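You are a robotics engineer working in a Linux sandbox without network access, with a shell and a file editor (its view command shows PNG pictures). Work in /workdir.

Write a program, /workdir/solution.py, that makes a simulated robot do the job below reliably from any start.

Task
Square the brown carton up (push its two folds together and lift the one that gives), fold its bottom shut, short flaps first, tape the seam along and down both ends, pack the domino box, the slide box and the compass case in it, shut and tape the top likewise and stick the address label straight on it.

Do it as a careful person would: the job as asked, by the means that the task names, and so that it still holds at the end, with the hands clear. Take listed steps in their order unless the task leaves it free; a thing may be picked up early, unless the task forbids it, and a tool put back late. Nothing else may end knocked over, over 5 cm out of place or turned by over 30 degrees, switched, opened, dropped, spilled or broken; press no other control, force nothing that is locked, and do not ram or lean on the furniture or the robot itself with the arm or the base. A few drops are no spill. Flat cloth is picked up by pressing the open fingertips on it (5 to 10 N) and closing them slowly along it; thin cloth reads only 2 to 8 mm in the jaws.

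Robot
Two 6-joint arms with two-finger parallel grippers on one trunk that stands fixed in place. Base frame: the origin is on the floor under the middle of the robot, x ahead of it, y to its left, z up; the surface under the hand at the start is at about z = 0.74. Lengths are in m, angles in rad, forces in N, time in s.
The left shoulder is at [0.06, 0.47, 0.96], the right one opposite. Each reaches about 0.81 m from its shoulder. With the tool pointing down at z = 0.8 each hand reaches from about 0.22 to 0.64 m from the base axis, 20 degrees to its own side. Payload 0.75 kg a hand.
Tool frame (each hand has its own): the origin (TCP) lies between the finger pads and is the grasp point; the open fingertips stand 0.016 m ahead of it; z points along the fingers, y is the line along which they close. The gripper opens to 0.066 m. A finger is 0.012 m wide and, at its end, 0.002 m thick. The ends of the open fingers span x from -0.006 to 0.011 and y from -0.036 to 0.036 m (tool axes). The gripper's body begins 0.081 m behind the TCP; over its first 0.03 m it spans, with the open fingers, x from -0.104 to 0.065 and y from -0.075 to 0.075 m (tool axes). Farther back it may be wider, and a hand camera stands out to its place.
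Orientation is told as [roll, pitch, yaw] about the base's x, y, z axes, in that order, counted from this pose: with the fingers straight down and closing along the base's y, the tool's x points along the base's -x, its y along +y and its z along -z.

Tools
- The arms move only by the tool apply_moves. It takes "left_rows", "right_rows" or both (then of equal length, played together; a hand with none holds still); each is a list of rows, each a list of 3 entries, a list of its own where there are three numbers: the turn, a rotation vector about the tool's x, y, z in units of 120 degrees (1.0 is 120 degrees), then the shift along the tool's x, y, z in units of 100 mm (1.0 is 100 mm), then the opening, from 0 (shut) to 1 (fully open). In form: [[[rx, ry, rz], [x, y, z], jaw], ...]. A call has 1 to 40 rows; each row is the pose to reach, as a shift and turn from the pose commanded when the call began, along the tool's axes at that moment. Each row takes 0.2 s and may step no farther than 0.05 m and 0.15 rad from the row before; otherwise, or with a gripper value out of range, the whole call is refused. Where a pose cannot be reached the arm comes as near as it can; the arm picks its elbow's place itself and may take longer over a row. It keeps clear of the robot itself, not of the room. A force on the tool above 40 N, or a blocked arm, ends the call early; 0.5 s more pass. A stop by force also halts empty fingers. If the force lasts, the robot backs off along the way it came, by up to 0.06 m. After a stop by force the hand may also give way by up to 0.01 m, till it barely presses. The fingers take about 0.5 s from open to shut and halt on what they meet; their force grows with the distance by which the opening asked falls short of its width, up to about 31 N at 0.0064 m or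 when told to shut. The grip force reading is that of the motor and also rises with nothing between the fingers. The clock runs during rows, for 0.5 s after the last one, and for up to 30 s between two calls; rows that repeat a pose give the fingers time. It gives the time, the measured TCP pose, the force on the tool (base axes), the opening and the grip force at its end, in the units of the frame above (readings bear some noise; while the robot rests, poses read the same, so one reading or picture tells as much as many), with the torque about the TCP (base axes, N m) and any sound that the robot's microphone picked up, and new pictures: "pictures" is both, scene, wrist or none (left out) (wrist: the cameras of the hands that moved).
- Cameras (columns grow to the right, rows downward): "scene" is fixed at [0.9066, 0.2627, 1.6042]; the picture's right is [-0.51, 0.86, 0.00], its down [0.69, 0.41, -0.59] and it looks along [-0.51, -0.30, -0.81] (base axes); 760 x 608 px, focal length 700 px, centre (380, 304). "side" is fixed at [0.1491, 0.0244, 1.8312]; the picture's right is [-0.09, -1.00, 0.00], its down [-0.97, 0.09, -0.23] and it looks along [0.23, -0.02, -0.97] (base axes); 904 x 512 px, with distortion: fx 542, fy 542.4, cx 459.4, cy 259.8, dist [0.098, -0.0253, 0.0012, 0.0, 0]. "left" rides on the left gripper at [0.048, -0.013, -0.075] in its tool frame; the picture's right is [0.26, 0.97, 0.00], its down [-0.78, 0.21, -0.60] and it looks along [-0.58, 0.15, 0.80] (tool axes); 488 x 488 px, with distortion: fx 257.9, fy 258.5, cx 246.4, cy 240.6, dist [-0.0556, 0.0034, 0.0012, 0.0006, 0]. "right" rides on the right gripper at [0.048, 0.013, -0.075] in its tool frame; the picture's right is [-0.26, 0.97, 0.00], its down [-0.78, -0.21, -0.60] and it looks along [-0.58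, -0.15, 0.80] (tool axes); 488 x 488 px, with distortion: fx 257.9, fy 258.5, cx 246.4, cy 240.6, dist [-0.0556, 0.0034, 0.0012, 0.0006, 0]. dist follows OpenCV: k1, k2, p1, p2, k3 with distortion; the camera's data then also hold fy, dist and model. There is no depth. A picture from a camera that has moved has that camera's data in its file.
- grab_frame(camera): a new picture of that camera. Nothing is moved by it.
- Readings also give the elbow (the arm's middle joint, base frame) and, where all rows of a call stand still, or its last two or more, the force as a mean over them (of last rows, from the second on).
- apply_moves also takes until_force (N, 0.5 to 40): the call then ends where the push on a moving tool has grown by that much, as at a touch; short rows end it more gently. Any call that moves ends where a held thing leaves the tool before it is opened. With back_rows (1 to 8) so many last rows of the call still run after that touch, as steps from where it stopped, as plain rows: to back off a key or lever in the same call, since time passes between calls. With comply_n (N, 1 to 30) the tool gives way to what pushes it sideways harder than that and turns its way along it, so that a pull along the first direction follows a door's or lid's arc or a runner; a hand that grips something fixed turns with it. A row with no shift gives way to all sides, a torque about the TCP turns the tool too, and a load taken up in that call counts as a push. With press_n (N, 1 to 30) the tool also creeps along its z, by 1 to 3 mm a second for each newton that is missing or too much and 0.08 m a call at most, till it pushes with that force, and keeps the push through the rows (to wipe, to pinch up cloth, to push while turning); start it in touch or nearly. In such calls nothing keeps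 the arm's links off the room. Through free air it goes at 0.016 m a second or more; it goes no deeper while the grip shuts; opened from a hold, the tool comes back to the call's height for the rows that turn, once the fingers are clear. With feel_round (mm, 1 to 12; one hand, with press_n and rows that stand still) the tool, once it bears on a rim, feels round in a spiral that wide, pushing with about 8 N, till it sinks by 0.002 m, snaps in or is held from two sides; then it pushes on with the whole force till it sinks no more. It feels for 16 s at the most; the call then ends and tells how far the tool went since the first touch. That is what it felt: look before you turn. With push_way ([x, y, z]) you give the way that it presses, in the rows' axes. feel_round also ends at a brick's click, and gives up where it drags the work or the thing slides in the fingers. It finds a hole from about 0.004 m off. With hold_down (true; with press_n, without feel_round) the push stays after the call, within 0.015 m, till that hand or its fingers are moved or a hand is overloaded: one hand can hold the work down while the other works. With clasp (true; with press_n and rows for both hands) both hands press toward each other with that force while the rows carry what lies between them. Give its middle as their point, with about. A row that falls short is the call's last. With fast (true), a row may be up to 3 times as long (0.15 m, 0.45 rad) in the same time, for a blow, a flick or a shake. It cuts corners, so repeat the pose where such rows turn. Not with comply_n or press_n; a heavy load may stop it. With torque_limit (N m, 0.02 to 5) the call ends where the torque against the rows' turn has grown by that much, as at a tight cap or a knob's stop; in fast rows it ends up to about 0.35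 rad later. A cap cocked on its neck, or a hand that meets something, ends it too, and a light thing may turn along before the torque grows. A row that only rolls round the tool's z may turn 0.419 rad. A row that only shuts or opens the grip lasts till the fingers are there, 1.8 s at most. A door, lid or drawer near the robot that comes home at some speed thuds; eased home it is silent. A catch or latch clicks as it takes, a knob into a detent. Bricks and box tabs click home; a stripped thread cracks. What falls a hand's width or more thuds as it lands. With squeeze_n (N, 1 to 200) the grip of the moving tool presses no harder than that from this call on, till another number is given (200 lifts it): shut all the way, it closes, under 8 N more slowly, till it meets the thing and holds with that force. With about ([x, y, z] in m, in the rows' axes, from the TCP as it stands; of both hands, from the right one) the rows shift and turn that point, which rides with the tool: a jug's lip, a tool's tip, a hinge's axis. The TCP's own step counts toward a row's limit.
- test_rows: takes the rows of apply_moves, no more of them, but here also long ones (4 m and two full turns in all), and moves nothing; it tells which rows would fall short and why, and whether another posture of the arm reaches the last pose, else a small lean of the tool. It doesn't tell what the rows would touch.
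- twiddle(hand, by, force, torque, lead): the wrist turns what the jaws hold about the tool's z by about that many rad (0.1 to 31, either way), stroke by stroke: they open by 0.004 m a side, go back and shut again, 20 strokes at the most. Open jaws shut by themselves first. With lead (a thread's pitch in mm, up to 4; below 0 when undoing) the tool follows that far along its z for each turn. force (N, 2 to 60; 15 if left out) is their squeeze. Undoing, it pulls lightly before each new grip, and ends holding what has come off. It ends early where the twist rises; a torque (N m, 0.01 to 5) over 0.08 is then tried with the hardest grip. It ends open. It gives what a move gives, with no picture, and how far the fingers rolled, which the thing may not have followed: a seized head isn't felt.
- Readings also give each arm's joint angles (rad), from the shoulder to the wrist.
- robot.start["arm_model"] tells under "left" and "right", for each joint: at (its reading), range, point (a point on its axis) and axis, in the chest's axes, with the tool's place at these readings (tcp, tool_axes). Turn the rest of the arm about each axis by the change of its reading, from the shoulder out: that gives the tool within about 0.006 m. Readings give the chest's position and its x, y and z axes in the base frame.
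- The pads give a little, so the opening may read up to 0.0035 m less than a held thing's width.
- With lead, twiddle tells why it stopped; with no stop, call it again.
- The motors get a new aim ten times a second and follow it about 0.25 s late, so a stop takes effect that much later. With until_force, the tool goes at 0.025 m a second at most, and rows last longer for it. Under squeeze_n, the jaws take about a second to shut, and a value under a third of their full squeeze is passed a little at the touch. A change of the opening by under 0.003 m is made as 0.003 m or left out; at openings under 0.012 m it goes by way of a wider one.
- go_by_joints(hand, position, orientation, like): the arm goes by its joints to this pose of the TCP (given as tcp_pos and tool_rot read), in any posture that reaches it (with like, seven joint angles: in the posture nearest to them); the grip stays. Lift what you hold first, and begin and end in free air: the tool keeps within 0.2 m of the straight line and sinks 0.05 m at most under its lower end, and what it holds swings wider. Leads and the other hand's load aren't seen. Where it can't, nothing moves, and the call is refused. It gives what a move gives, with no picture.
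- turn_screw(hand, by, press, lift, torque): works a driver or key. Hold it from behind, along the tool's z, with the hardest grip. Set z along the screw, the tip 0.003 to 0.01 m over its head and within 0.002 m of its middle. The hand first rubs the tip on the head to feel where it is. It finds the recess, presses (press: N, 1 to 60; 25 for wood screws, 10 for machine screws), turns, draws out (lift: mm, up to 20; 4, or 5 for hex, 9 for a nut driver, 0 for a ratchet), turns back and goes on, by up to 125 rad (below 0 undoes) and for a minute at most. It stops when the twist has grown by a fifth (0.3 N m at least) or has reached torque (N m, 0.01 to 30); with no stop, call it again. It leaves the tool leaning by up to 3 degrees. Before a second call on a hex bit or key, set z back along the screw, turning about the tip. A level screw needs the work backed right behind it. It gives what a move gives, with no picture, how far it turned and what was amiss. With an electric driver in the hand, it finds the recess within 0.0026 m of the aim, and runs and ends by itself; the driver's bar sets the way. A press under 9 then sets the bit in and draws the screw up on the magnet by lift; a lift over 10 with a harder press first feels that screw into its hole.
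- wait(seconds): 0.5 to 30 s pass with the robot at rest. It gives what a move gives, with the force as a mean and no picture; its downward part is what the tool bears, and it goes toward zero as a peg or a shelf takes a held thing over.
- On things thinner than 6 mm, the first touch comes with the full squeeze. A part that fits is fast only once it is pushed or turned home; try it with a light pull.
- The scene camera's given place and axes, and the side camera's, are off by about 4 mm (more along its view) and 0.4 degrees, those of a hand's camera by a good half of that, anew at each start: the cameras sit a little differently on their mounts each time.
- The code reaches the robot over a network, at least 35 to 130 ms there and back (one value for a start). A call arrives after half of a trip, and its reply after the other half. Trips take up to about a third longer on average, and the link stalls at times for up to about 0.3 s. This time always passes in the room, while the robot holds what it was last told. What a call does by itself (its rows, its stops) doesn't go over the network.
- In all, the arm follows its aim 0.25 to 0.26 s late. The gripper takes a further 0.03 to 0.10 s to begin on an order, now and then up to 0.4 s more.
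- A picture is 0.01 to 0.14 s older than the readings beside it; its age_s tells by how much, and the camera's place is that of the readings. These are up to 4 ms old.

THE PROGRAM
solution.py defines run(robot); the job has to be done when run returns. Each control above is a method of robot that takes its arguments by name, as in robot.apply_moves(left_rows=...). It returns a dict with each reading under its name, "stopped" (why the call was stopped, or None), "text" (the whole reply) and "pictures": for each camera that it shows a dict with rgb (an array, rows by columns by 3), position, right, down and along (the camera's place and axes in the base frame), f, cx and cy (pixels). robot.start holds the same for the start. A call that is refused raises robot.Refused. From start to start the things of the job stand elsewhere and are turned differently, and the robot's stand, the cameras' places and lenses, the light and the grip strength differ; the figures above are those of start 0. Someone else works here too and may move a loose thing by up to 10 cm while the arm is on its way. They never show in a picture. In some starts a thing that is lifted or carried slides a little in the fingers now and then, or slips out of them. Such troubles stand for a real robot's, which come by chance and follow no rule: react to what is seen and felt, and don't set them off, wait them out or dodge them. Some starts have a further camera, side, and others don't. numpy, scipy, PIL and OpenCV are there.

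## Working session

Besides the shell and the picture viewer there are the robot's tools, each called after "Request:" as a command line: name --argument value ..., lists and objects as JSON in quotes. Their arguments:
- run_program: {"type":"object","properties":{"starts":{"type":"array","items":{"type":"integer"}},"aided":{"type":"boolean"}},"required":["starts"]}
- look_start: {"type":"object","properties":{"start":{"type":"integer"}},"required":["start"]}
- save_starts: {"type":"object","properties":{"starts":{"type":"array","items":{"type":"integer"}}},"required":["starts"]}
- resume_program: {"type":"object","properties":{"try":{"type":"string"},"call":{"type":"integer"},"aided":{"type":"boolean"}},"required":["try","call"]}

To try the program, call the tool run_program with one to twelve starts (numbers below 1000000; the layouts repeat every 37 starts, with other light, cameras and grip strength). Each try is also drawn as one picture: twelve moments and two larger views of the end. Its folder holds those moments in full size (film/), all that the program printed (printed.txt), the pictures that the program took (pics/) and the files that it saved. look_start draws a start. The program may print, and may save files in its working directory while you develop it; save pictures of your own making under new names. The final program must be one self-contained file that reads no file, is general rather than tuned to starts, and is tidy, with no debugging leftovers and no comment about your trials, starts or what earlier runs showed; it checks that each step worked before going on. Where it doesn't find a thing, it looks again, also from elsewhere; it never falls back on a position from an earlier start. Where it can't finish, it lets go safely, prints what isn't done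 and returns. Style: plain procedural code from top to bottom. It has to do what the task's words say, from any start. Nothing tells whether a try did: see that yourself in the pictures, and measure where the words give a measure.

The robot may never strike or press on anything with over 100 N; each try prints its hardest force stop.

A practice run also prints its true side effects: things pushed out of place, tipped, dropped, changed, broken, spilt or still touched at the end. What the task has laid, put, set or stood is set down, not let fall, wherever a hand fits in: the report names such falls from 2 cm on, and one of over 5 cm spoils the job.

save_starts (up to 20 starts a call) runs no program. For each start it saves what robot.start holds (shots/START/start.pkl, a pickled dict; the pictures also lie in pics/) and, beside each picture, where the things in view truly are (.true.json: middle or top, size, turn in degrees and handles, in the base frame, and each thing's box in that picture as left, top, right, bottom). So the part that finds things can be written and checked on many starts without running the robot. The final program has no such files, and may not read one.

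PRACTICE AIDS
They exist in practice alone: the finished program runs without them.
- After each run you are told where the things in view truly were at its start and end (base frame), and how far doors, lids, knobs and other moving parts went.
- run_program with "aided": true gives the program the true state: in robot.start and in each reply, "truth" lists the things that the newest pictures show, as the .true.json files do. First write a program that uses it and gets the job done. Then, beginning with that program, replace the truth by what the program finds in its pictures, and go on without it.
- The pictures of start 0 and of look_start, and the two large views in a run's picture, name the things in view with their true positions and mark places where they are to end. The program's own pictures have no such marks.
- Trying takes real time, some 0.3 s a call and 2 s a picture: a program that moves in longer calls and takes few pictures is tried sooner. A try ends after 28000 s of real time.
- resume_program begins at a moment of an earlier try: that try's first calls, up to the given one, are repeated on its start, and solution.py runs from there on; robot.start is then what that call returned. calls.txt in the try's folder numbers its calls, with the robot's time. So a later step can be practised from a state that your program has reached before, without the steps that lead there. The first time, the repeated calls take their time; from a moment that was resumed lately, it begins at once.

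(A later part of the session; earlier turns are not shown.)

```bash
cd /workdir/dev; cat p4_start.py; cat lg.sh pm.sh build.py; ./lg.sh "STEP 3" 130 "066_start0" "enter\|THING\|flap [0-9]" | head -70
```

```text
# ----------------------------------------------------------- getting ready

def begin(robot):
    LINK.update(robot=robot, last=robot.start)
    for name, picture in robot.start['pictures'].items():
        if name not in LINK.get('without', ()):  # DEV
            S['cal'][name] = np.zeros(18 if name in HANDS else 6)
    for hand in HANDS:
        S['mount'][hand] = view(hand, robot.start['pictures'][hand])['told']
        S['jaw'][hand] = 1.0
        resync(hand)
    S['things']['board'] = ([pose([0.74, 0, 0.84], rot(Y, 30))], [np.array([0.07, 0.4, 0.2])])
    S['things']['unknown'] = ([pose([0.5, 0, TABLE])], [np.array([0.3, 0.7, 0.08])])


def survey_postures(hand, target, count):
    """Postures that show the target to the hand's camera and differ as much as can be."""
    rng, blocks, other, found = np.random.default_rng(1), obstacles(), other_arm(hand), []
    for _ in range(20000):
        eye = target + rng.uniform([-0.2, -0.22, 0.17], [0.12, 0.22, 0.36])
        T = camera_on(hand, eye, target + rng.uniform(-0.05, 0.05, 3) * [1, 1, 0], rng.normal(size=3))
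        found += [q for q in postures(hand, T) if margin(q) > 0.2 and q[4] > 0.35 and abs(q[3]) < 1.7
                  and clearance(hand, q, blocks, 1, other) > 0.025]
        if len(found) >= 150:
            break
    check(len(found) > count, 'the %s camera can not be brought to the carton' % hand)
    spaced = np.array(found) / np.std(found, 0)
    chosen = [0]
    while len(chosen) < count:
        chosen.append(cdist(spaced, spaced[chosen]).min(1).argmax())
    return sorted((found[k] for k in chosen), key=lambda q: q[5] + q[3])


def sight_flat_carton():
    """The fixed cameras' pictures of the flat carton, its place, and points on its face."""
    fixed = look(*fixed_cameras())
    *place, match = find_flat_carton(fixed)
    if match < 0.3:
        watch(np.array([0.42, 0, TABLE]), distance=0.42)
        *place, match = find_flat_carton(fixed + look(*HANDS))
        park()
    log('flat', np.array(place), match)  # DEV
    check(match > 0.15, 'the flat carton is not to be seen')
    face = apply(planar(*place), lattice((-0.14, 0.14), (-0.08, 0.08), 0.008))
    for v in fixed:
        balance([v], face, CARD_COLOUR)
    return fixed, np.array(place), face


def learn_arms():
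    """Find the flat carton and calibrate both arms and all cameras on it."""
    park()
    fixed, place, _ = sight_flat_carton()
    groups, places, todo = [fixed], [place], list(HANDS)
    while todo:
        own = []
        for q in survey_postures(todo[0], np.r_[places[-1][:2], TABLE], 11):
            travel(todo[0], q)
            own += look(todo[0])
        park(todo[0])
        fixed, place, face = sight_flat_carton()
        if np.all(np.abs(place - places[-1]) < [0.009, 0.009, 0.04]):
            balance(own, face, CARD_COLOUR)
            groups[-1] += own
            todo.pop(0)
        else:
            check(len(groups) < 4, 'the carton does not stay in place')
            groups.append(fixed)
            places.append(place)
    places, spread, counts = calibrate(groups, places, [40, 30, 20, 10, 5, 3, 3])
    log(places, ' '.join('%d/%d' % tuple(c) for c in counts), *[np.r_[np.degrees(S['cal'][h][:6]), S['cal'][h][6:9] * 1000].round(1) for h in HANDS], sep='\n')  # DEV
    check(counts[:, 0].sum() > 0.5 * counts[:, 1].sum(), 'the cameras do not agree about the carton')
    note_carton(lying(*places[-1], FLAT[0]), FLAT)
    note_offset(places[-1])  # DEV


def map_table(views):
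    """Outline of the part of the table that is seen, as the planes of its sides."""
    cell, middle = 0.01, np.array([0.45, 0.0])
    seen = sum(level_map(v, colour_votes(v, is_table), middle, 0.7, TABLE, cell) for v in views) > 0.5
    seen[:, :int((0.2 - middle[0] + 0.7) / cell)] = False
    cells = np.argwhere(cv2.morphologyEx(seen.astype(np.uint8), cv2.MORPH_OPEN, np.ones((4, 4))))[:, ::-1] * cell - 0.7 + middle
    feet = np.vstack([block_corners(*S['things'][name]).reshape(-1, 3)[:, :2] for name in KINDS])
    within = np.all((cells > feet.min(0) - 0.15) & (cells < feet.max(0) + 0.15), 1)
    S['table'] = ConvexHull(np.vstack([cells[within], feet])).equations


def find_things():
    views = look(*fixed_cameras(), *HANDS)
    for name in KINDS:
        side = -1 if name in ('tape gun', 'compass case') else 1
        find_thing(name, views, [(np.array([0.42, s * 0.3]), 0.28) for s in (side, -side)])
    del S['things']['unknown']
    map_table(views)
    keep('things', pack_views(views))  # DEV


def find_thing(name, views, regions):
    """Look for a thing in these regions (middle, reach); failing that, again from elsewhere."""
    for attempt in range(3):
        for middle, reach in regions:
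            T = fit_thing(name, views, middle, reach)
            if T is not None:
                if name in BOXES and name in S['place'] and T[:3, 0] @ S['place'][name][:3, 0] < 0:
                    T = T @ pose(R=rot(Z, 180))
                note_thing(name, T)
                return T
        check(attempt < 2, 'the %s is not to be seen' % name)
        middle = regions[0][0]
        hand = hand_for(middle)
        park(hand) if attempt else watch(np.r_[middle, TABLE], [hand], 0.3)
        views, regions = look(*fixed_cameras(), hand), [(middle, reach + 0.08) for middle, reach in regions]


def hand_for(point):
    return HANDS[int(point[1] < 0)]


def glance():
    """Note things that have been moved."""
    views = look(*fixed_cameras())
    for name, T in list(S['place'].items()):
        seen = fit_thing(name, views, T[:2, 3], 0.13)
        if seen is not None and gap(seen, T)[0] > 0.012:
            note_thing(name, seen)


def approach(hand, name, plan, jaw):
    """Go to the start of a planned path to a thing and look at it; plan anew where it has been moved."""
    for _ in range(4):
        before = S['place'][name]
        mark, q, path = plan(before)
        check(mark > 0, 'the %s hand has no room to take the %s' % (hand, name))
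        travel(hand, q[0], jaw, 0.012)
        views = look(*fixed_cameras(), hand)
        now = find_thing(name, views, [(before[:2, 3], 0.13)])
        distance, angle = gap(before, now)
        if distance < 0.012 and angle < 0.12:
            close = sharpen(name, views[-1:], now)
            note_thing(name, now if close is None else close)
            return [S['place'][name] @ inv(before) @ T for T in path]
    raise Failed('the %s does not stay in place' % name)
#!/bin/bash
# lg.sh FROM-PATTERN [width] [run glob] [grep -v pattern]: logs of the newest run, from a pattern on
n=$(ls /workdir/runs | tail -1 | cut -c1-3)
for d in /workdir/runs/${3:-$n}*; do echo "#### $(basename $d)"; sed -n "/${1:-.}/,\$p" $d/log.txt | grep -v "^== MARK\|^  File\|^    [~^ ]*$\|^$\|${4:-XXX}" | sed 's/^ *//; s/  */ /g; s/, /,/g; s/bottom /b/; s/top /t/; s/corner /c/; s/tilt /T/; s/yaw /y/; s/\b0\.\([0-9]\)/.\1/g' | cut -c1-${2:-130}; done
#!/bin/bash
# pm.sh COLS WIDTH SED-RANGE [crop] [pattern]: montage of the newest run's pictures
d=$(ls -d /workdir/runs/* | tail -1); rm -f /workdir/tmp/v.jpg
python3 /workdir/dev/mont.py $1 $2 $4 $(ls $d/pics/*$5*.png | sed -n "$3")
"""build.py LAST [RUN FIRST] [x=EXP.py] [noside]: solution.py from the parts; runs steps FIRST..LAST"""
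import sys, glob, base64, pickle, zlib
d='/workdir/dev/'; a=sys.argv[1:]
exp=[x[2:] for x in a if x.startswith('x=')]; without=('side',) if 'noside' in a else (); a=[x for x in a if not x.startswith('x=') and x!='noside']
src=''.join(open(f).read() for f in sorted(glob.glob(d+'p[0-9]*.py')))+open(d+'dev_rt.py').read()+''.join(open(d+x).read() for x in exp)
blob=None; first=0
if len(a)>1:
    run=(glob.glob('/workdir/runs/%s_*'%a[1]) or glob.glob('/workdir/runs/%s'%a[1].replace(':','_start')))[0]; first=int(a[2]) if a[2].isdigit() else 0
    raw=open(run+'/mark_%s.pkl'%a[2],'rb').read(); blob=base64.b64encode(zlib.compress(raw)).decode()
    print('resume',run.split('/')[-1],'call',pickle.loads(raw)['n'])
src+='\n\ndef run(robot):\n    dev_run(robot, %d, %s, %r, %r)\n'%(first,a[0],blob,without)
compile(src,'s','exec'); open('/workdir/solution.py','w').write(src)
#### 066_start0
```

```bash
cd /workdir/dev; ./lg.sh "STEP 2" 120 "066_start0" "enter\|THING\|flap [0-9]" | head -70; ./lg.sh "STEP 2" 120 "066_start2" "enter\|THING\|flap [0-9]" | head -70; sed -n 1,140p p2_see.py
```

```text
#### 066_start0
STEP 2 making room done t=149 real 40 
FIT [ .446 -.038 .746] y-105 2,0,0,0,0,0,0,0,0 .86 108/118 108/123 27/28 53/57 err [ 0 0 -1] dev [1 0 0]
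FIT [ .457 -.037 .746] y-90 2,0,0,0,0,0,0,0,0 .82 106/121 98/123 32/34 57/61 err [ 0 -1 -1] dev [1 0 1]
FIT [ .457 -.036 .746] y-90 2,0,0,0,0,0,0,0,0 .81 136/154 122/142 17/26 20/23 err [ 0 0 -1] dev [1 0 1]
C [.448,.07,.742] y-91.0 T0 c2 ? b0,?,0,0 t0,?,0,0
C [.448,.07,.742] y-91.0 T0 c2 ? b0,?,0,0 t0,?,0,0
C [.454,.068,.742] y-93.0 T0 c2 ? b0,?,0,0 t0,?,0,0
C [.462,.063,.742] y-94.0 T0 c2 ? b0,?,0,0 t0,?,0,0
C [.464,.06,.742] y-94.0 T0 c2 ? b0,?,0,0 t0,?,0,0
C [.464,.06,.742] y-94.0 T0 c2 ? b0,?,0,0 t0,?,0,0
FIT [ .456 -.057 .8 ] y-94 52,0,-0,-0,0,1,0,-0,0 .14 19/152 10/169 25/135 23/76 err [ -2 -52 53] dev [ 4 30 57]
FIT [.46 .003 .799] y-94 34,-0,0,-0,0,-0,0,-0,1 .17 21/126 21/152 27/113 11/67 err [ 1 8 53] dev [ 3 13 39]
FIT [ .459 -.005 .746] y-94 2,-0,1,-0,-0,-0,0,-1,-1 .87 133/150 151/172 104/110 106/118 err [1 0 0] dev [1 0 1]
FIT [ .459 -.005 .745] y-94 2,-0,1,-0,-0,-0,0,-1,-1 .80 100/115 81/99 58/73 50/54 err [ 0 0 -1] dev [1 1 1]
FIT [ .458 -.043 .745] y-90 2,-0,1,-0,-0,-0,0,-1,-1 .80 103/117 91/107 60/79 53/59 err [ 0 0 -1] dev [1 1 1]
FIT [ .458 -.043 .746] y-90 2,-0,1,-0,-0,-0,0,-1,-1 .79 137/156 118/139 18/27 15/23 err [ 0 0 -1] dev [1 0 1]
C [.458,.029,.743] y-90.0 T0 c13 ? b0,-0,0,0 t0,?,0,0
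C [.458,.024,.742] y-90.0 T0 c27 ? b0,-0,0,0 t0,?,0,0
C [.458,.01,.742] y-90.0 T0 c43 ? b0,-0,0,0 t0,?,0,0
C [.46,-.002,.742] y-90.0 T0 c60 ? b0,-0,0,0 t0,-0,0,0
C [.461,-.007,.742] y-89.0 T0 c75 ? b0,-0,0,0 t0,-0,0,0
C [.457,-.01,.742] y-90.0 T0 c23 ? b0,-0,0,0 t0,-0,0,0
FIT [ .459 -.061 .797] y-90 45,-0,-0,1,1,-1,-0,-0,1 .32 32/149 55/169 63/127 26/83 err [ 0 15 24] dev [ 1 16 24]
FIT [ .459 -.061 .797] y-90 45,-0,-0,1,1,-1,-0,-0,1 .32 32/149 55/169 63/127 26/83 err [ 0 15 24] dev [ 1 16 24]
FIT [ .46 -.081 .747] y-90 3,-0,0,-0,-1,0,0,-0,-1 .34 50/141 58/163 46/122 37/118 err [ 1 -5 -26] dev [ 1 6 25]
FIT [ .459 -.076 .773] y-90 23,-0,0,-0,0,0,0,-0,0 .88 119/127 140/150 114/118 93/114 err [1 0 0] dev [1 1 1]
FIT [ .459 -.076 .773] y-90 23,-0,0,-0,0,0,0,-0,0 .85 131/138 123/131 13/20 15/24 err [0 0 0] dev [1 1 1]
C [.458,-.019,.743] y-89.0 T1 c34 34 b0,-0,0,0 t?,-0,0,0
C [.454,-.032,.743] y-89.0 T1 c51 51 b0,-0,0,0 t?,-0,0,0
C [.456,-.038,.75] y-89.0 T4 c58 58 b0,-0,0,0 t?,-0,0,0
C [.46,-.035,.751] y-89.0 T5 c69 69 b0,-0,0,0 t?,-0,0,0
C [.457,-.038,.742] y-90.0 T0 c23 23 b0,-0,0,0 t?,-0,0,0
FIT [ .459 -.089 .797] y-90 44,-0,-0,1,1,-1,-0,0,1 .30 37/149 47/169 59/126 14/66 err [ 0 17 27] dev [ 1 18 27]
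FIT [ .459 -.089 .797] y-90 44,-0,-0,1,1,-1,-0,-0,1 .29 36/149 46/170 59/126 14/66 err [ 0 17 28] dev [ 1 18 27]
FIT [ .46 -.108 .748] y-90 4,-0,0,-1,-1,1,0,-1,-1 .38 52/145 60/163 49/122 51/115 err [ 1 -6 -29] dev [ 1 7 27]
FIT [ .46 -.104 .773] y-90 23,-0,0,-0,0,0,0,-0,0 .87 121/130 139/150 112/118 92/115 err [1 0 0] dev [1 1 1]
FIT [ .459 -.104 .773] y-90 23,-0,0,-0,0,0,0,-0,0 .80 129/138 117/130 5/22 15/23 err [0 0 0] dev [1 0 1]
C [.459,-.047,.743] y-89.0 T1 c34 34 b?,-0,0,0 t?,-0,0,0
C [.455,-.059,.742] y-89.0 T0 c50 50 b0,-0,0,0 t?,-0,0,0
C [.457,-.065,.75] y-90.0 T3 c59 59 b0,-0,0,0 t?,-0,0,0
C [.46,-.066,.75] y-89.0 T4 c72 72 b0,-0,0,0 t?,-0,0,0
C [.458,-.067,.742] y-90.0 T0 c25 25 b?,-0,0,0 t?,-0,0,0
FIT [ .46 -.119 .798] y-90 44,-0,0,0,1,-1,0,-0,0 .31 34/148 45/165 64/131 20/66 err [ 0 15 26] dev [ 1 16 25]
FIT [ .46 -.119 .797] y-90 44,-0,0,-0,1,-1,0,-0,0 .32 35/148 48/166 64/131 22/66 err [ 0 15 26] dev [ 1 16 25]
FIT [ .462 -.138 .747] y-89 3,-1,0,-1,-1,1,0,-0,-0 .33 50/148 44/162 47/122 46/116 err [ 2 -7 -33] dev [ 0 8 32]
FIT [ .461 -.132 .774] y-90 25,-0,0,-1,-0,1,1,-1,-0 .86 122/132 132/150 106/118 100/114 err [1 0 0] dev [0 1 1]
FIT [ .461 -.132 .774] y-90 25,-0,0,-1,-0,1,1,-1,-0 .80 126/137 117/130 8/19 13/23 err [0 0 0] dev [1 1 1]
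C [.461,-.071,.742] y-90.0 T0 c31 31 b?,-0,0,0 t?,-0,0,0
C [.459,-.081,.742] y-91.0 T0 c47 47 b?,-0,0,0 t?,-0,0,0
C [.462,-.088,.745] y-91.0 T2 c58 58 b0,-0,0,0 t?,-0,0,0
C [.461,-.096,.743] y-91.0 T1 c78 78 b0,-0,0,0 t?,-0,0,0
C [.461,-.096,.742] y-91.0 T0 c31 31 b?,-0,0,0 t?,-0,0,0
FIT [ .462 -.155 .789] y-91 31,-1,-0,3,3,-2,-1,4,4 .73 128/144 132/155 92/119 57/126 err [1 2 5] dev [1 1 2]
FIT [ .462 -.155 .788] y-91 32,-1,-0,3,3,-2,-1,4,4 .76 134/145 114/133 8/12 5/33 err [0 1 3] dev [0 1 1]
C [.458,-.102,.742] y-91.0 T0 c53 53 b?,-0,0,0 t?,-0,0,0
C [.459,-.099,.747] y-90.0 T3 c64 64 b0,-0,0,0 t?,-0,0,0
C [.461,-.092,.749] y-90.0 T4 c84 84 b0,-0,0,0 t?,-0,0,0
C [.46,-.092,.742] y-90.0 T0 c88 88 b0,-0,0,0 t?,-0,0,0
C [.46,-.092,.742] y-90.0 T0 c109 109 b0,-0,0,0 t?,-0,0,0
C [.458,-.101,.742] y-91.0 T0 c135 135 b0,-0,0,? t0,-0,0,0
C [.459,-.101,.742] y-91.0 T0 c98 98 b?,-0,0,0 t0,-0,0,0
FIT [ .46 -.117 .816] y-91 76,-0,0,-0,-0,0,1,-0,0 .80 133/151 143/172 113/136 63/84 err [ 0 0 -1] dev [0 1 0]
FAIL Traceback (most recent call last):
t0 = time.time(); STEPS[k][1](); h = heard()
raise Failed('the carton does not stay open')
<run_path>.Failed: the carton does not stay open
C [.458,-.101,.742] y-91.0 T0 c76 76 b0,-0,0,0 t?,-0,0,0
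#### 066_start2
STEP 2 making room done t=171 real 55 
FIT [.36 .075 .746] y-87 2,0,0,0,0,0,0,0,0 .84 112/119 102/108 62/77 63/78 err [ 0 0 -1] dev [1 1 1]
FIT [ .458 -.029 .745] y-90 2,0,0,0,0,0,0,0,0 .78 107/122 92/97 44/78 71/84 err [-1 -1 -2] dev [1 1 1]
FIT [ .459 -.027 .746] y-90 2,0,0,0,0,0,0,0,0 .80 147/159 100/102 12/19 0/24 err [0 1 0] dev [1 1 1]
C [.458,.047,.742] y-91.0 T0 c14 ? b0,?,0,0 t0,?,0,0
C [.458,.038,.742] y-91.0 T0 c28 ? b0,0,0,0 t0,?,0,0
C [.459,.02,.742] y-91.0 T0 c43 ? b0,0,0,0 t0,?,0,0
C [.46,.001,.742] y-90.0 T0 c60 ? b0,0,0,0 t0,-0,0,0
C [.461,-.003,.742] y-90.0 T0 c74 ? b0,0,0,0 t0,-0,0,0
C [.457,-.009,.742] y-90.0 T0 c23 ? b0,-0,0,0 t0,-0,0,0
FIT [ .46 -.064 .796] y-90 43,-0,0,1,1,-2,-0,-0,0 .30 41/150 43/169 61/125 19/79 err [ 0 14 23] dev [ 1 15 23]
FIT [ .46 -.064 .796] y-90 43,-0,0,1,1,-2,-0,-0,0 .30 41/150 43/169 61/125 19/79 err [ 0 14 23] dev [ 1 15 23]
FIT [ .462 -.082 .746] y-90 3,-0,0,-0,-0,-0,-0,-0,-1 .31 58/153 34/132 49/121 28/115 err [ 1 -4 -27] dev [ 1 6 26]
FIT [ .461 -.078 .773] y-90 23,-0,0,0,0,-1,-1,1,0 .78 116/133 136/150 109/117 55/113 err [0 0 0] dev [1 0 1]
FIT [ .46 -.078 .772] y-90 23,-0,0,0,0,-1,-1,1,0 .73 111/135 104/118 6/16 8/24 err [ 0 0 -1] dev [1 0 1]
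C [.459,-.015,.742] y-90.0 T0 c30 30 b?,-0,0,0 t?,-0,0,0
C [.458,-.024,.742] y-90.0 T0 c45 45 b?,-0,0,0 t0,-0,0,0
C [.459,-.031,.742] y-90.0 T0 c61 61 b?,-0,0,0 t0,-0,0,0
C [.461,-.033,.742] y-90.0 T0 c75 75 b?,-0,0,0 t0,-0,0,0
C [.457,-.038,.742] y-90.0 T0 c26 26 b0,-0,0,0 t?,-0,0,0
FIT [ .461 -.093 .796] y-90 43,-1,-0,0,1,-2,0,0,0 .32 39/147 44/169 63/126 28/79 err [ 0 14 23] dev [ 1 15 22]
FIT [ .461 -.093 .796] y-90 43,-1,-0,0,1,-2,0,0,0 .32 40/147 44/169 63/126 27/79 err [ 0 14 23] dev [ 1 15 22]
FIT [ .462 -.11 .746] y-90 2,-0,-0,0,-1,-0,-0,-0,-1 .31 55/152 37/132 47/121 31/117 err [ 1 -7 -36] dev [ 1 8 35]
FIT [ .462 -.105 .775] y-90 26,-0,0,-1,-1,-0,-0,0,-0 .79 122/131 143/149 107/116 46/112 err [ 1 0 -1] dev [1 1 0]
FIT [ .461 -.105 .775] y-90 26,-0,0,-1,-1,-0,-0,0,-0 .80 131/139 105/117 7/17 11/26 err [ 0 0 -1] dev [1 1 1]
C [.457,-.044,.742] y-89.0 T0 c36 36 b?,-0,0,0 t?,-0,0,0
C [.453,-.045,.742] y-89.0 T0 c52 52 b?,-0,0,0 t0,-0,0,0
C [.456,-.04,.746] y-89.0 T2 c63 63 b?,-0,0,0 t0,-0,0,0
C [.458,-.035,.749] y-88.0 T3 c83 83 b?,-0,0,0 t0,-0,0,0
C [.457,-.035,.742] y-89.0 T0 c88 88 b?,-0,0,0 t0,-0,0,0
C [.457,-.035,.742] y-89.0 T0 c109 109 b?,-0,0,0 t0,-0,0,0
C [.456,-.045,.742] y-89.0 T0 c135 135 b0,-0,0,? t0,-0,0,0
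C [.455,-.046,.742] y-89.0 T0 c100 100 b?,-0,0,0 t0,-0,0,0
FIT [ .458 -.064 .815] y-89 76,-0,-1,0,0,-1,-1,0,-1 .74 78/109 115/154 101/121 75/92 err [-1 -1 -2] dev [1 1 1]
STEP 3 squaring the carton done t=309 real 159 
FIT [ .459 -.062 .817] y-89 76,-3,1,-0,1,-0,-1,2,1 .72 97/112 131/172 15/23 44/74 err [0 1 0] dev [1 1 2]
C [.278,.011,.864] y-90.0 T90 c74 74 b0,-0,0,0 t1,-0,0,?
FIT [ .356 -.009 .864] y-90 74,-1,-0,-0,0,3,-1,-0,-0 .59 26/79 152/187 46/92 116/194 err [-1 0 0] dev [3 1 1]
FIT [ .356 -.009 .864] y-90 74,-1,-1,-1,1,3,-1,-0,-0 .58 25/80 144/190 47/92 118/194 err [-1 0 0] dev [3 1 1]
FIT [.346 .008 .817] y-46 76,-3,1,-0,-0,-0,-1,1,0 .06 11/144 8/185 6/108 5/86 err [-10 8 -70] dev [138 96 139]
STEP 4 standing it up done t=344 real 40 
FIT [ .356 -.008 .865] y-90 74,-1,1,1,2,3,1,-0,-0 .62 34/59 138/184 25/55 0/0 err [0 1 1] dev [3 1 1]
C [.28,-.013,.864] y-90.0 T90 c74 74 b0,-0,0,0 t1,?,?,0
C [.28,-.013,.864] y-90.0 T90 c90 90 b0,18,0,0 t0,-0,?,0
C [.286,-.011,.864] y-88.0 T90 c90 90 b-0,62,0,0 t-1,-0,?,0
C [.29,-.01,.864] y-86.0 T90 c87 87 b-0,111,-2,0 t1,-0,?,0
C [.287,-.01,.864] y-88.0 T90 c87 87 b-0,69,-2,0 t1,-0,?,0
FIT [ .368 -.012 .863] y-87 87,-3,70,-2,1,1,-0,1,-0 .61 90/141 133/179 79/113 101/206 err [-1 0 -1] dev [2 1 1]
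FIT [ .368 -.011 .863] y-88 87,-2,70,-1,1,1,-1,1,0 .60 90/143 135/179 88/144 105/206 err [ 0 0 -1] dev [1 1 1]
FIT [ .368 -.011 .863] y-87 87,-4,70,-1,-4,1,-1,0,0 .61 88/130 113/161 7/32 41/64 err [-1 0 -1] dev [2 3 1]
C [.296,-.013,.864] y-89.0 T90 c87 87 b-0,84,-1,86 t-1,?,1,0
C [.289,-.014,.864] y-87.0 T90 c87 87 b49,93,-1,103 t2,?,1,0
FIT [ .37 -.013 .863] y-87 88,50,93,-1,89,1,-1,1,1 .70 111/136 101/140 50/64 0/15 err [ 0 0 -2] dev [1 1 1]
C [.289,-.014,.864] y-87.0 T90 c87 87 b52,92,-1,89 t2,-0,?,0
C [.332,-.068,.898] y-87.0 T104 c88 88 b27,84,-1,88 t-0,-0,?,0
#316 t=457 | l [.342 .027 .898] e[ -6 8 -28] r[ 3.2 1.6 -.7] F[-1 1 0] w0.0 STOP stopped in row 4 (right hand): the held
FIT [ .372 -.008 .863] y-92 89,91,95,-4,88,1,-1,8,1 .10 17/119 13/150 6/29 1/57 err [-51 69 -23] dev [21 5 37]
FIT [ .406 -.075 .863] y-94 89,85,93,-2,90,-2,-1,9,3 .25 55/139 30/163 1/11 0/15 err [-17 2 -22] dev [19 3 34]
#323 t=465 | r [ .498 -.101 .971] e[ 73 -58 0] r[-2.1 -2.1 .7] F[-5 -2 -1] w2.9 STOP stopped in row 10 (right hand): the
C [.469,-.004,.926] y-80.0 T100 c87 87 b-11,68,-2,56 t-0,-0,?,0
C [.42,.041,.885] y-93.0 T89 c84 84 b-4,70,-10,55 t-0,0,?,0
FIT [ .377 -.004 .863] y-89 92,53,93,55,88,1,-1,1,-1 .07 9/134 15/176 15/142 9/203 err [-53 -47 -12] dev [37 28 12]
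FIT [.437 .048 .863] y-67 87,54,94,52,88,1,-1,1,0 .45 73/167 117/177 42/125 64/171 err [ 1 -1 -12] dev [29 13 11]
FIT [.437 .049 .864] y-67 87,-3,71,-3,58,1,-1,1,0 .74 134/164 148/198 92/112 108/157 err [ 0 0 -1] dev [1 1 1]
FAIL ~~~~~~~~~~~^^^^^^^^^^^^^^^^^^^^^^^^^^
paths = prepare()
check(q is not None,'the %s arm does not reach' % hand)
raise Failed(complaint)
<run_path>.Failed: the right arm does not reach

# ----------------------------------------------------------------- cameras

FIXED_PRIOR = np.r_[[0.005] * 3, np.radians([0.4] * 3)]
TABLE_COLOUR, CARD_COLOUR = np.array([119, 100, 84]), np.array([188, 150, 104])


def view(name, picture):
    """A picture with what is needed to place its camera."""
    axes = np.column_stack([picture['right'], picture['down'], picture['along']])
    u, _, vt = np.linalg.svd(axes)
    v = {'name': name, 'rgb': np.asarray(picture['rgb'], np.float32) * S['gain'].get(name, 1), 'told': pose(picture['position'], u @ vt),
         'f': np.array([picture['f'], picture.get('fy', picture['f'])]),
         'c': np.array([picture['cx'], picture['cy']]), 'dist': np.array(picture.get('dist', np.zeros(5)), float),
         'q': {hand: joints(hand) for hand in HANDS}, 'width': {hand: width(hand) for hand in HANDS}}
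    if name in HANDS:
        v['told'] = inv(read_pose(name, LINK['last'])) @ v['told']
    v['T'] = camera_pose(v, S['cal'][name])
    return v


def camera_pose(v, cal):
    if v['name'] in HANDS:
        return fk(v['name'], v['q'][v['name']], cal) @ v['told'] @ small(cal[12:])
    return v['told'] @ small(cal)


def look(*names):
    return [view(name, call('grab_frame', camera=name)['pictures'][name]) for name in names]


def fixed_cameras():
    return [name for name in ('side', 'scene') if name in S['cal']]


def project(v, points, T=None):
    T = v['T'] if T is None else T
    p = (np.asarray(points, float) - T[:3, 3]) @ T[:3, :3]
    z = np.maximum(p[..., 2], 1e-4)
    x, y = p[..., 0] / z, p[..., 1] / z
    k1, k2, p1, p2, k3 = v['dist']
    r = np.minimum(x * x + y * y, 3.0)
    g = 1 + r * (k1 + r * (k2 + r * k3))
    return np.stack([x * g + 2 * p1 * x * y + p2 * (r + 2 * x * x),
                     y * g + p1 * (r + 2 * y * y) + 2 * p2 * x * y], -1) * v['f'] + v['c']


def inside(v, pixels, border=0):
    rows, cols = v['rgb'].shape[:2]
    return np.all((pixels >= border) & (pixels <= [cols - 1 - border, rows - 1 - border]), -1)


def rays(v, pixels):
    K = np.array([[v['f'][0], 0, v['c'][0]], [0, v['f'][1], v['c'][1]], [0, 0, 1]])
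    xy = cv2.undistortPoints(np.asarray(pixels, float).reshape(-1, 1, 2), K, v['dist'])[:, 0]
    return np.c_[xy, np.ones(len(xy))] @ v['T'][:3, :3].T


def on_level(v, pixels, z):
    d = rays(v, pixels)
    return v['T'][:3, 3] + d * ((z - v['T'][2, 3]) / d[:, 2:])


def sample(image, pixels):
    """Image values at fractional pixels."""
    flat = pixels.reshape(-1, 2)[:, ::-1].T
    if image.ndim == 2:
        return map_coordinates(image, flat, order=1, mode='nearest').reshape(pixels.shape[:-1])
    return np.stack([sample(image[..., k], pixels) for k in range(image.shape[2])], -1)


def hsv(rgb):
    rgb = np.asarray(rgb, np.float32)
    out = cv2.cvtColor(rgb.reshape(-1, 1, 3) / 255, cv2.COLOR_RGB2HSV).reshape(rgb.shape) if rgb.size else rgb
    return out[..., 0], out[..., 1], out[..., 2]


def balance(views, points, colour, rank=50):
    """Set a camera's colour balance so that these points, at that rank of yellowness, have the given colour."""
    seen = []
    for v in views:
        pixels = project(v, points)
        seen.append(sample(v['rgb'], pixels[inside(v, pixels, 2) & ~behind_arms(v, points, 0.015)]))
    seen = np.vstack(seen) + 1
    seen = seen[(seen[:, 0] > 1.03 * seen[:, 1]) & (seen[:, 1] > seen[:, 2])]
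    if len(seen) < 20:
        return
    seen = seen[np.argsort(seen[:, 1] / seen[:, 2])][len(seen) * (rank - 20) // 100:len(seen) * (rank + 20) // 100]
    gain = (colour / (np.median(seen / seen[:, 1:2], 0) * np.median(seen[:, 1]))).astype(np.float32)
    S['gain'][views[0]['name']] = S['gain'].get(views[0]['name'], 1) * gain
    for v in views:
        v['rgb'] = v['rgb'] * gain
        v.pop('soft', None)


def is_card(rgb):
    r, g, b = np.moveaxis(np.log(rgb + 1), -1, 0)
    return (r - g > 0.11) & (r - g < 0.36) & (g - b > 0.26) & (g - b < 0.62) & (g > 3.8)


def is_robot(rgb):
    _, s, v = hsv(rgb)
    return (v < 0.17) | ((s < 0.14) & (v < 0.5))


def arm_balls(hand, q, opening):
    """An arm and its hand as balls: centres and radii. The fingers' balls come first."""
    F = chain(hand, q)
    parts = [[x, side * (opening / 2 + y), z, r] for side in (-1, 1) for x, y, z, r in (
        (0.002, 0.002, 0.011, 0.006), (0.002, 0.005, 0, 0.010), (0.002, 0.008, -0.014, 0.014),
        (0.002, 0.012, -0.031, 0.019), (-0.012, 0.016, -0.052, 0.017), (0.014, 0.016, -0.052, 0.017),
        (0, 0.016, -0.07, 0.02))]
    parts += [[x, y, -0.089, 0.018] for x in (-0.017, 0.017) for y in (-0.062, -0.035, 0, 0.035, 0.062)]
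    parts += [[0.054, 0.013 * SIGN[hand], -0.081, 0.013], [-0.084, 0, -0.117, 0.029], [-0.045, 0, -0.12, 0.018],
              [0, 0, -0.12, 0.032], [0, 0, -0.155, 0.036], [0, 0, -0.195, 0.04]]
    parts = np.array(parts)
    fore = apply(F[2], [[0, 0, z] for z in np.arange(0, 0.28, 0.034)])
    upper = apply(F[1], [[0, 0, z] for z in np.arange(0, 0.31, 0.05)])
    return np.vstack([apply(F[5], parts[:, :3]), fore, upper]), np.r_[parts[:, 3], [0.038] * 9, [0.045] * 7]


def behind_arms(v, points, slack=0.004):
    """Which points the arms hide from a camera."""
    eye = v['T'][:3, 3]
    d = points - eye
    far = np.linalg.norm(d, axis=1)
    hidden = np.zeros(len(points), bool)
    for hand in HANDS:
        centres, radii = arm_balls(hand, v['q'][hand], v['width'][hand])
        if hand == v['name']:
            centres, radii = centres[:14], radii[:14] - slack
        along = (d / far[:, None]) @ (centres - eye).T
        off = np.sum((centres - eye) ** 2, 1) - along ** 2
        hidden |= np.any((along > 0) & (along < far[:, None]) & (off < (radii + slack) ** 2), 1)
    return hidden


def hits(eye, points, poses, halves):
    """For the ray to each point and each block: at what share of the way it enters (inf if never)."""
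    R = poses[:, :3, :3]
```

```bash
cd /workdir/dev; grep -h "STOP" ../runs/06*/log.txt | sed 's/.*STOP//' | sed 's/[0-9]\+/N/g' | sort | uniq -c | sort -rn | head; grep -h "held" ../runs/066_start2/calls.txt | head -3 | cut -c1-300; cat p6_room.py
```

```text
      2  stopped in row N (right hand): the held thing left the tool; the commanded pose is now the measured one
      2  stopped in row N (right hand): the arm was blocked; the commanded pose is now the measured one
      1  stopped in row N (right hand): the force on the tool passed its limit at N N (the readings are from after th


# ------------------------------------------------------------- making room

SITE, STAND = np.array([0.362, -0.015]), np.array([0.35, -0.025])
ALONG, TURNED = np.radians(90), np.radians(157)
FOLD = (LENGTH + BREADTH) / 2
GUN_GRASP = pose([-0.058, -0.017, -0.008], DOWN @ rot(Z, 180))
# Where each box goes in the carton: across it, along it, the height of its foot and its tilt in degrees.
STOWAGE = {'domino box': (0.003, -0.033, 0.762, -8), 'slide box': (0.015, 0.033, 0.762, 8), 'compass case': (0.02, 0, 0.788, 0)}


def gun_grasps(gun):
    """Ways to the gun's handle, and on along the arc on which it swings down against the hand."""
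    paths = []
    for yaw in (0, -5, 5, -10, 10):
        T = gun @ pose(GUN_GRASP[:3, 3], rot(Z, yaw) @ GUN_GRASP[:3, :3])
        arc = [shifted(T, 0.2 * np.sin(a) * Z + 0.2 * (1 - np.cos(a)) * T[:3, 0]) for a in np.radians([0, 15, 30, 45, 58])]
        paths.append([shifted(T, 0.08 * Z)] + arc)
    return paths


def plan_gun(gun, count=6):
    blocks = obstacles(['tape gun', 'table'])
    options = [choose('right', [path[:count]], blocks, 0.8) for path in gun_grasps(gun)]
    return max(options, key=lambda option: min(option[0], 0.1))


def box_grasp(name, along, lean):
    """Tool pose in a box's frame, with the fingers down its long sides."""
    return tip([along, 0, BOXES[name][0][2] - 0.014], rot(Y, -lean) @ DOWN)


def plan_packing(name, T):
    options = [(plan_box(name, T, [box_grasp(name, 0.043 - STOWAGE[name][0], lean)]), lean) for lean in (28, 22, 34)]
    return max(options, key=lambda option: min(option[0][0], 0.15))[0]


def plan_box(name, T, grasps):
    blocks = obstacles([name])
    paths = [[shifted(T @ pose(R=rot(Z, half)) @ G, d * Z) for d in (0.06, 0)] for G in grasps for half in (0, 180)]
    return choose(hand_for(T[:3, 3]), paths, blocks, 1)


def handy(name, T):
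    """Whether a thing can be taken from this place while the carton stands at its site."""
    if name == 'tape gun':
        S['things']['site'] = ([planar(*SITE, TURNED)], [np.array([0.12, 0.085, 0.2])])
        mark = plan_gun(T)[0]
    else:
        S['things']['site'] = ([planar(*SITE, ALONG)], [np.array([0.125, 0.09, 0.18])])
        mark = plan_packing(name, T)[0]
    del S['things']['site']
    return mark > 0.06


def balls_over(T, half, radius):
    """Balls that cover the footprint of a block."""
    spans = [np.linspace(-h, h, int(h / radius) + 2) for h in half[:2]]
    points = apply(T, np.stack(np.meshgrid(*spans, [0]), -1).reshape(-1, 3))
    return np.c_[points[:, :2], np.full((len(points), 2), [TABLE + 0.015, radius])]


def thing_balls(name, T, radius):
    return np.vstack([balls_over(T @ P, half, radius) for P, half in KINDS[name][2]])


def room_of(name, T, zone):
    """Distance of a thing in some pose from a zone that is given as balls."""
    blocks = np.array([T @ P for P, _ in KINDS[name][2]]), np.array([half for _, half in KINDS[name][2]])
    return distances(zone[:, :3], zone[:, 3], blocks).min()


def site_zone():
    return np.vstack([[*SITE, TABLE + 0.025, 0.156], balls_over(planar(*STAND, ALONG), [0.13, 0.078], 0.012)])


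def free_place(name, zone, ignore=()):
    """The nearest pose on the table for a thing, outside the zone and clear of the other things."""
    now = S['place'][name]
    others = [thing_balls(n, T, 0.008 if name == 'tape gun' else 0.02) for n, T in S['place'].items() if n not in (name, *ignore)]
    zone = np.vstack([zone, *others])
    places = [(x, y) for x in np.arange(0.27, 0.6, 0.015) for y in np.arange(0.12, 0.6, 0.015) * np.sign(now[1, 3])]
    for x, y in sorted(places, key=lambda p: np.hypot(*(p - now[:2, 3]))):
        for yaw in (0,) if name == 'tape gun' else (0, 0.5, -0.5, 1, -1, 1.5):
            T = planar(x, y, yaw_of(now) + yaw, now[2, 3])
            foot = thing_balls(name, T, 0.05)[:, :2]
            if np.max(foot @ S['table'][:, :2].T + S['table'][:, 2]) < 0 and room_of(name, T, zone) > 0.006 and handy(name, T):
                return T
    raise Failed('there is no free place for the %s' % name)


def take_box(name, plan):
    """Grasp a box and lift it; gives the hand and its grasp."""
    for _ in range(4):
        hand, half = hand_for(S['place'][name][:3, 3]), BOXES[name][0]
        above, T = approach(hand, name, plan, 1)
        for goal, step in ((shifted(T, 0.022 * Z), 0.015), (T, 0.008)):
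            move(**{hand: goal}, step=step)
            settle(**{hand: goal}, tries=2)
        grip(**{hand: 0}, rest=5)
        if holds(hand, 2 * half[1]) and move(**{hand: above}, step=0.012) and holds(hand, 2 * half[1]):
            G = inv(S['place'].pop(name)) @ T
            del S['things'][name]
            S['load'][hand] = np.c_[apply(inv(G), np.outer(np.linspace(-1, 1, 5), X * (half[0] - 0.02))), [0.033] * 5]
            return hand, G
        grip(**{hand: 1})
        move(**{hand: above})
    raise Failed('the %s can not be grasped' % name)


def holds(hand, size):
    return abs(width(hand) - size + 0.0015) < 0.007


def shift_box(name, goal):
    hand, half = hand_for(goal[:3, 3]), BOXES[name][0]
    grasps = [box_grasp(name, along * (half[0] - 0.018), lean) for along in (0, 1, -1) for lean in (0, 20, 40, -20)]

    def plan(T):
        options = [(plan_box(name, T, [G]), plan_box(name, goal, [G])[0], G) for G in grasps]
        return max(options, key=lambda o: min(o[0][0], o[1], 0.25) - abs(o[2][0, 3]))[0]

    hand, G = take_box(name, plan)
    paths = [[shifted(goal @ pose(R=rot(Z, a)) @ G, d * Z) for d in (0.06, 0.001)] for a in (0, 180)]
    note_thing(name, goal)
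    mark, q, (above, T) = choose(hand, paths, obstacles([name]), 0.85, first=-1)
    travel(hand, q[0], None, 0.012, [name])
    del S['load'][hand]
    move(**{hand: T}, step=0.01)
    settle(**{hand: T}, tries=1)
    grip(**{hand: 1})
    move(**{hand: above}, step=0.015)
    find_thing(name, look(*fixed_cameras(), hand), [(goal[:2, 3], 0.05), (goal[:2, 3], 0.3)])


def shift_gun(goal):
    """Slide the gun over the table by its handle."""
    above, T = approach('right', 'tape gun', lambda gun: plan_gun(gun, 2), 0.8)
    move(right=T, step=0.015)
    settle(right=T)
    grip(right=0, rest=5)
    check(holds('right', 0.022), 'the tape gun can not be grasped')
    end = min((goal @ pose(GUN_GRASP[:3, 3], rot(Z, yaw) @ GUN_GRASP[:3, :3]) for yaw in range(-20, 21, 5)),
              key=lambda E: gap(E, goal @ GUN_GRASP)[1] + (10 if follow('right', [E]) is None else 0))
    move(right=end, step=0.01)
    grip(right=0.8)
    move(right=shifted(end, 0.08 * Z), step=0.02)
    find_thing('tape gun', look(*fixed_cameras(), 'right'), [(goal[:2, 3], 0.1)])


def flat_place():
    return planar(*S['carton'][:2, 3], yaw_of(S['carton']))


def flat_zone(start, goal):
    """Balls over all the room that sliding and squaring the flat carton takes."""
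    balls = [balls_over(between(start, goal, t), [FOLD - 0.008, HEIGHT / 2 + FLAP - 0.008], 0.012) for t in (0.3, 0.65, 1)]
    balls.append(balls_over(goal @ pose([slide_of(goal) - BREADTH / 2, 0, 0]), [LENGTH / 2, HEIGHT / 2 + FLAP - 0.008], 0.012))
    for hand, T in zip(HANDS, at_folds(goal, 0.008, 0)):
        q = min(postures(hand, T), key=lambda q: -q[4])
        centres, radii = arm_balls(hand, q, 0.066 * (hand == 'right'))
        balls.append(np.c_[centres, radii + 0.002])
    return np.vstack(balls)


def choose_flat_site():
    """Where to square the carton with the least to be moved out of the way, and the zone to be clear."""
    start, options = flat_place(), []
    for x, y, yaw in [(x, y, yaw) for x, yaw in ((0.458, -90), (0.47, -90), (0.455, -82), (0.44, -82)) for y in np.arange(-0.08, 0.1, 0.01)]:
        goal = planar(x, y, np.radians(yaw))
        zone = flat_zone(start, goal)
        rooms = {name: room_of(name, T, zone) for name, T in S['place'].items()}
        cost = sum({'label': 9, 'tape gun': 2}.get(name, 1) for name, room in rooms.items() if room < 0)
        cost += 300 * max(0, 0.008 - rooms['label']) + 5 * abs(y - 0.04) + 5 * abs(x - 0.458) + 0.02 * abs(yaw + 90)
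        options.append((cost, goal, zone))
    return min(options, key=lambda option: option[0])[1:]


def clear_zone(zone, keep_off=np.zeros((0, 4))):
    """Move the boxes and the gun out of a zone, and to where they are easily taken."""
    def astray(name):
        return name in S['place'] and (room_of(name, S['place'][name], zone) < 0 or not handy(name, S['place'][name]))

    gun = S['place'].get('tape gun')
    goal = free_place('tape gun', np.vstack([zone, keep_off]), ['compass case']) if astray('tape gun') else None
    if goal is not None:
        zone = np.vstack([zone] + [thing_balls('tape gun', between(gun, goal, t), 0.012) for t in (0.5, 1)])
    for name in ('compass case', 'slide box', 'domino box'):
        if astray(name):
            shift_box(name, free_place(name, np.vstack([zone, keep_off])))
    if goal is not None:
        S.setdefault('home', gun)
        shift_gun(goal)


def make_room():
    S['flat site'], zone = choose_flat_site()
    log('site', S['flat site'][:2, 3], np.degrees(yaw_of(S['flat site'])))  # DEV
    clear_zone(np.vstack([zone, site_zone()]), balls_over(flat_place(), [FOLD, HEIGHT / 2 + FLAP], 0.012))
```

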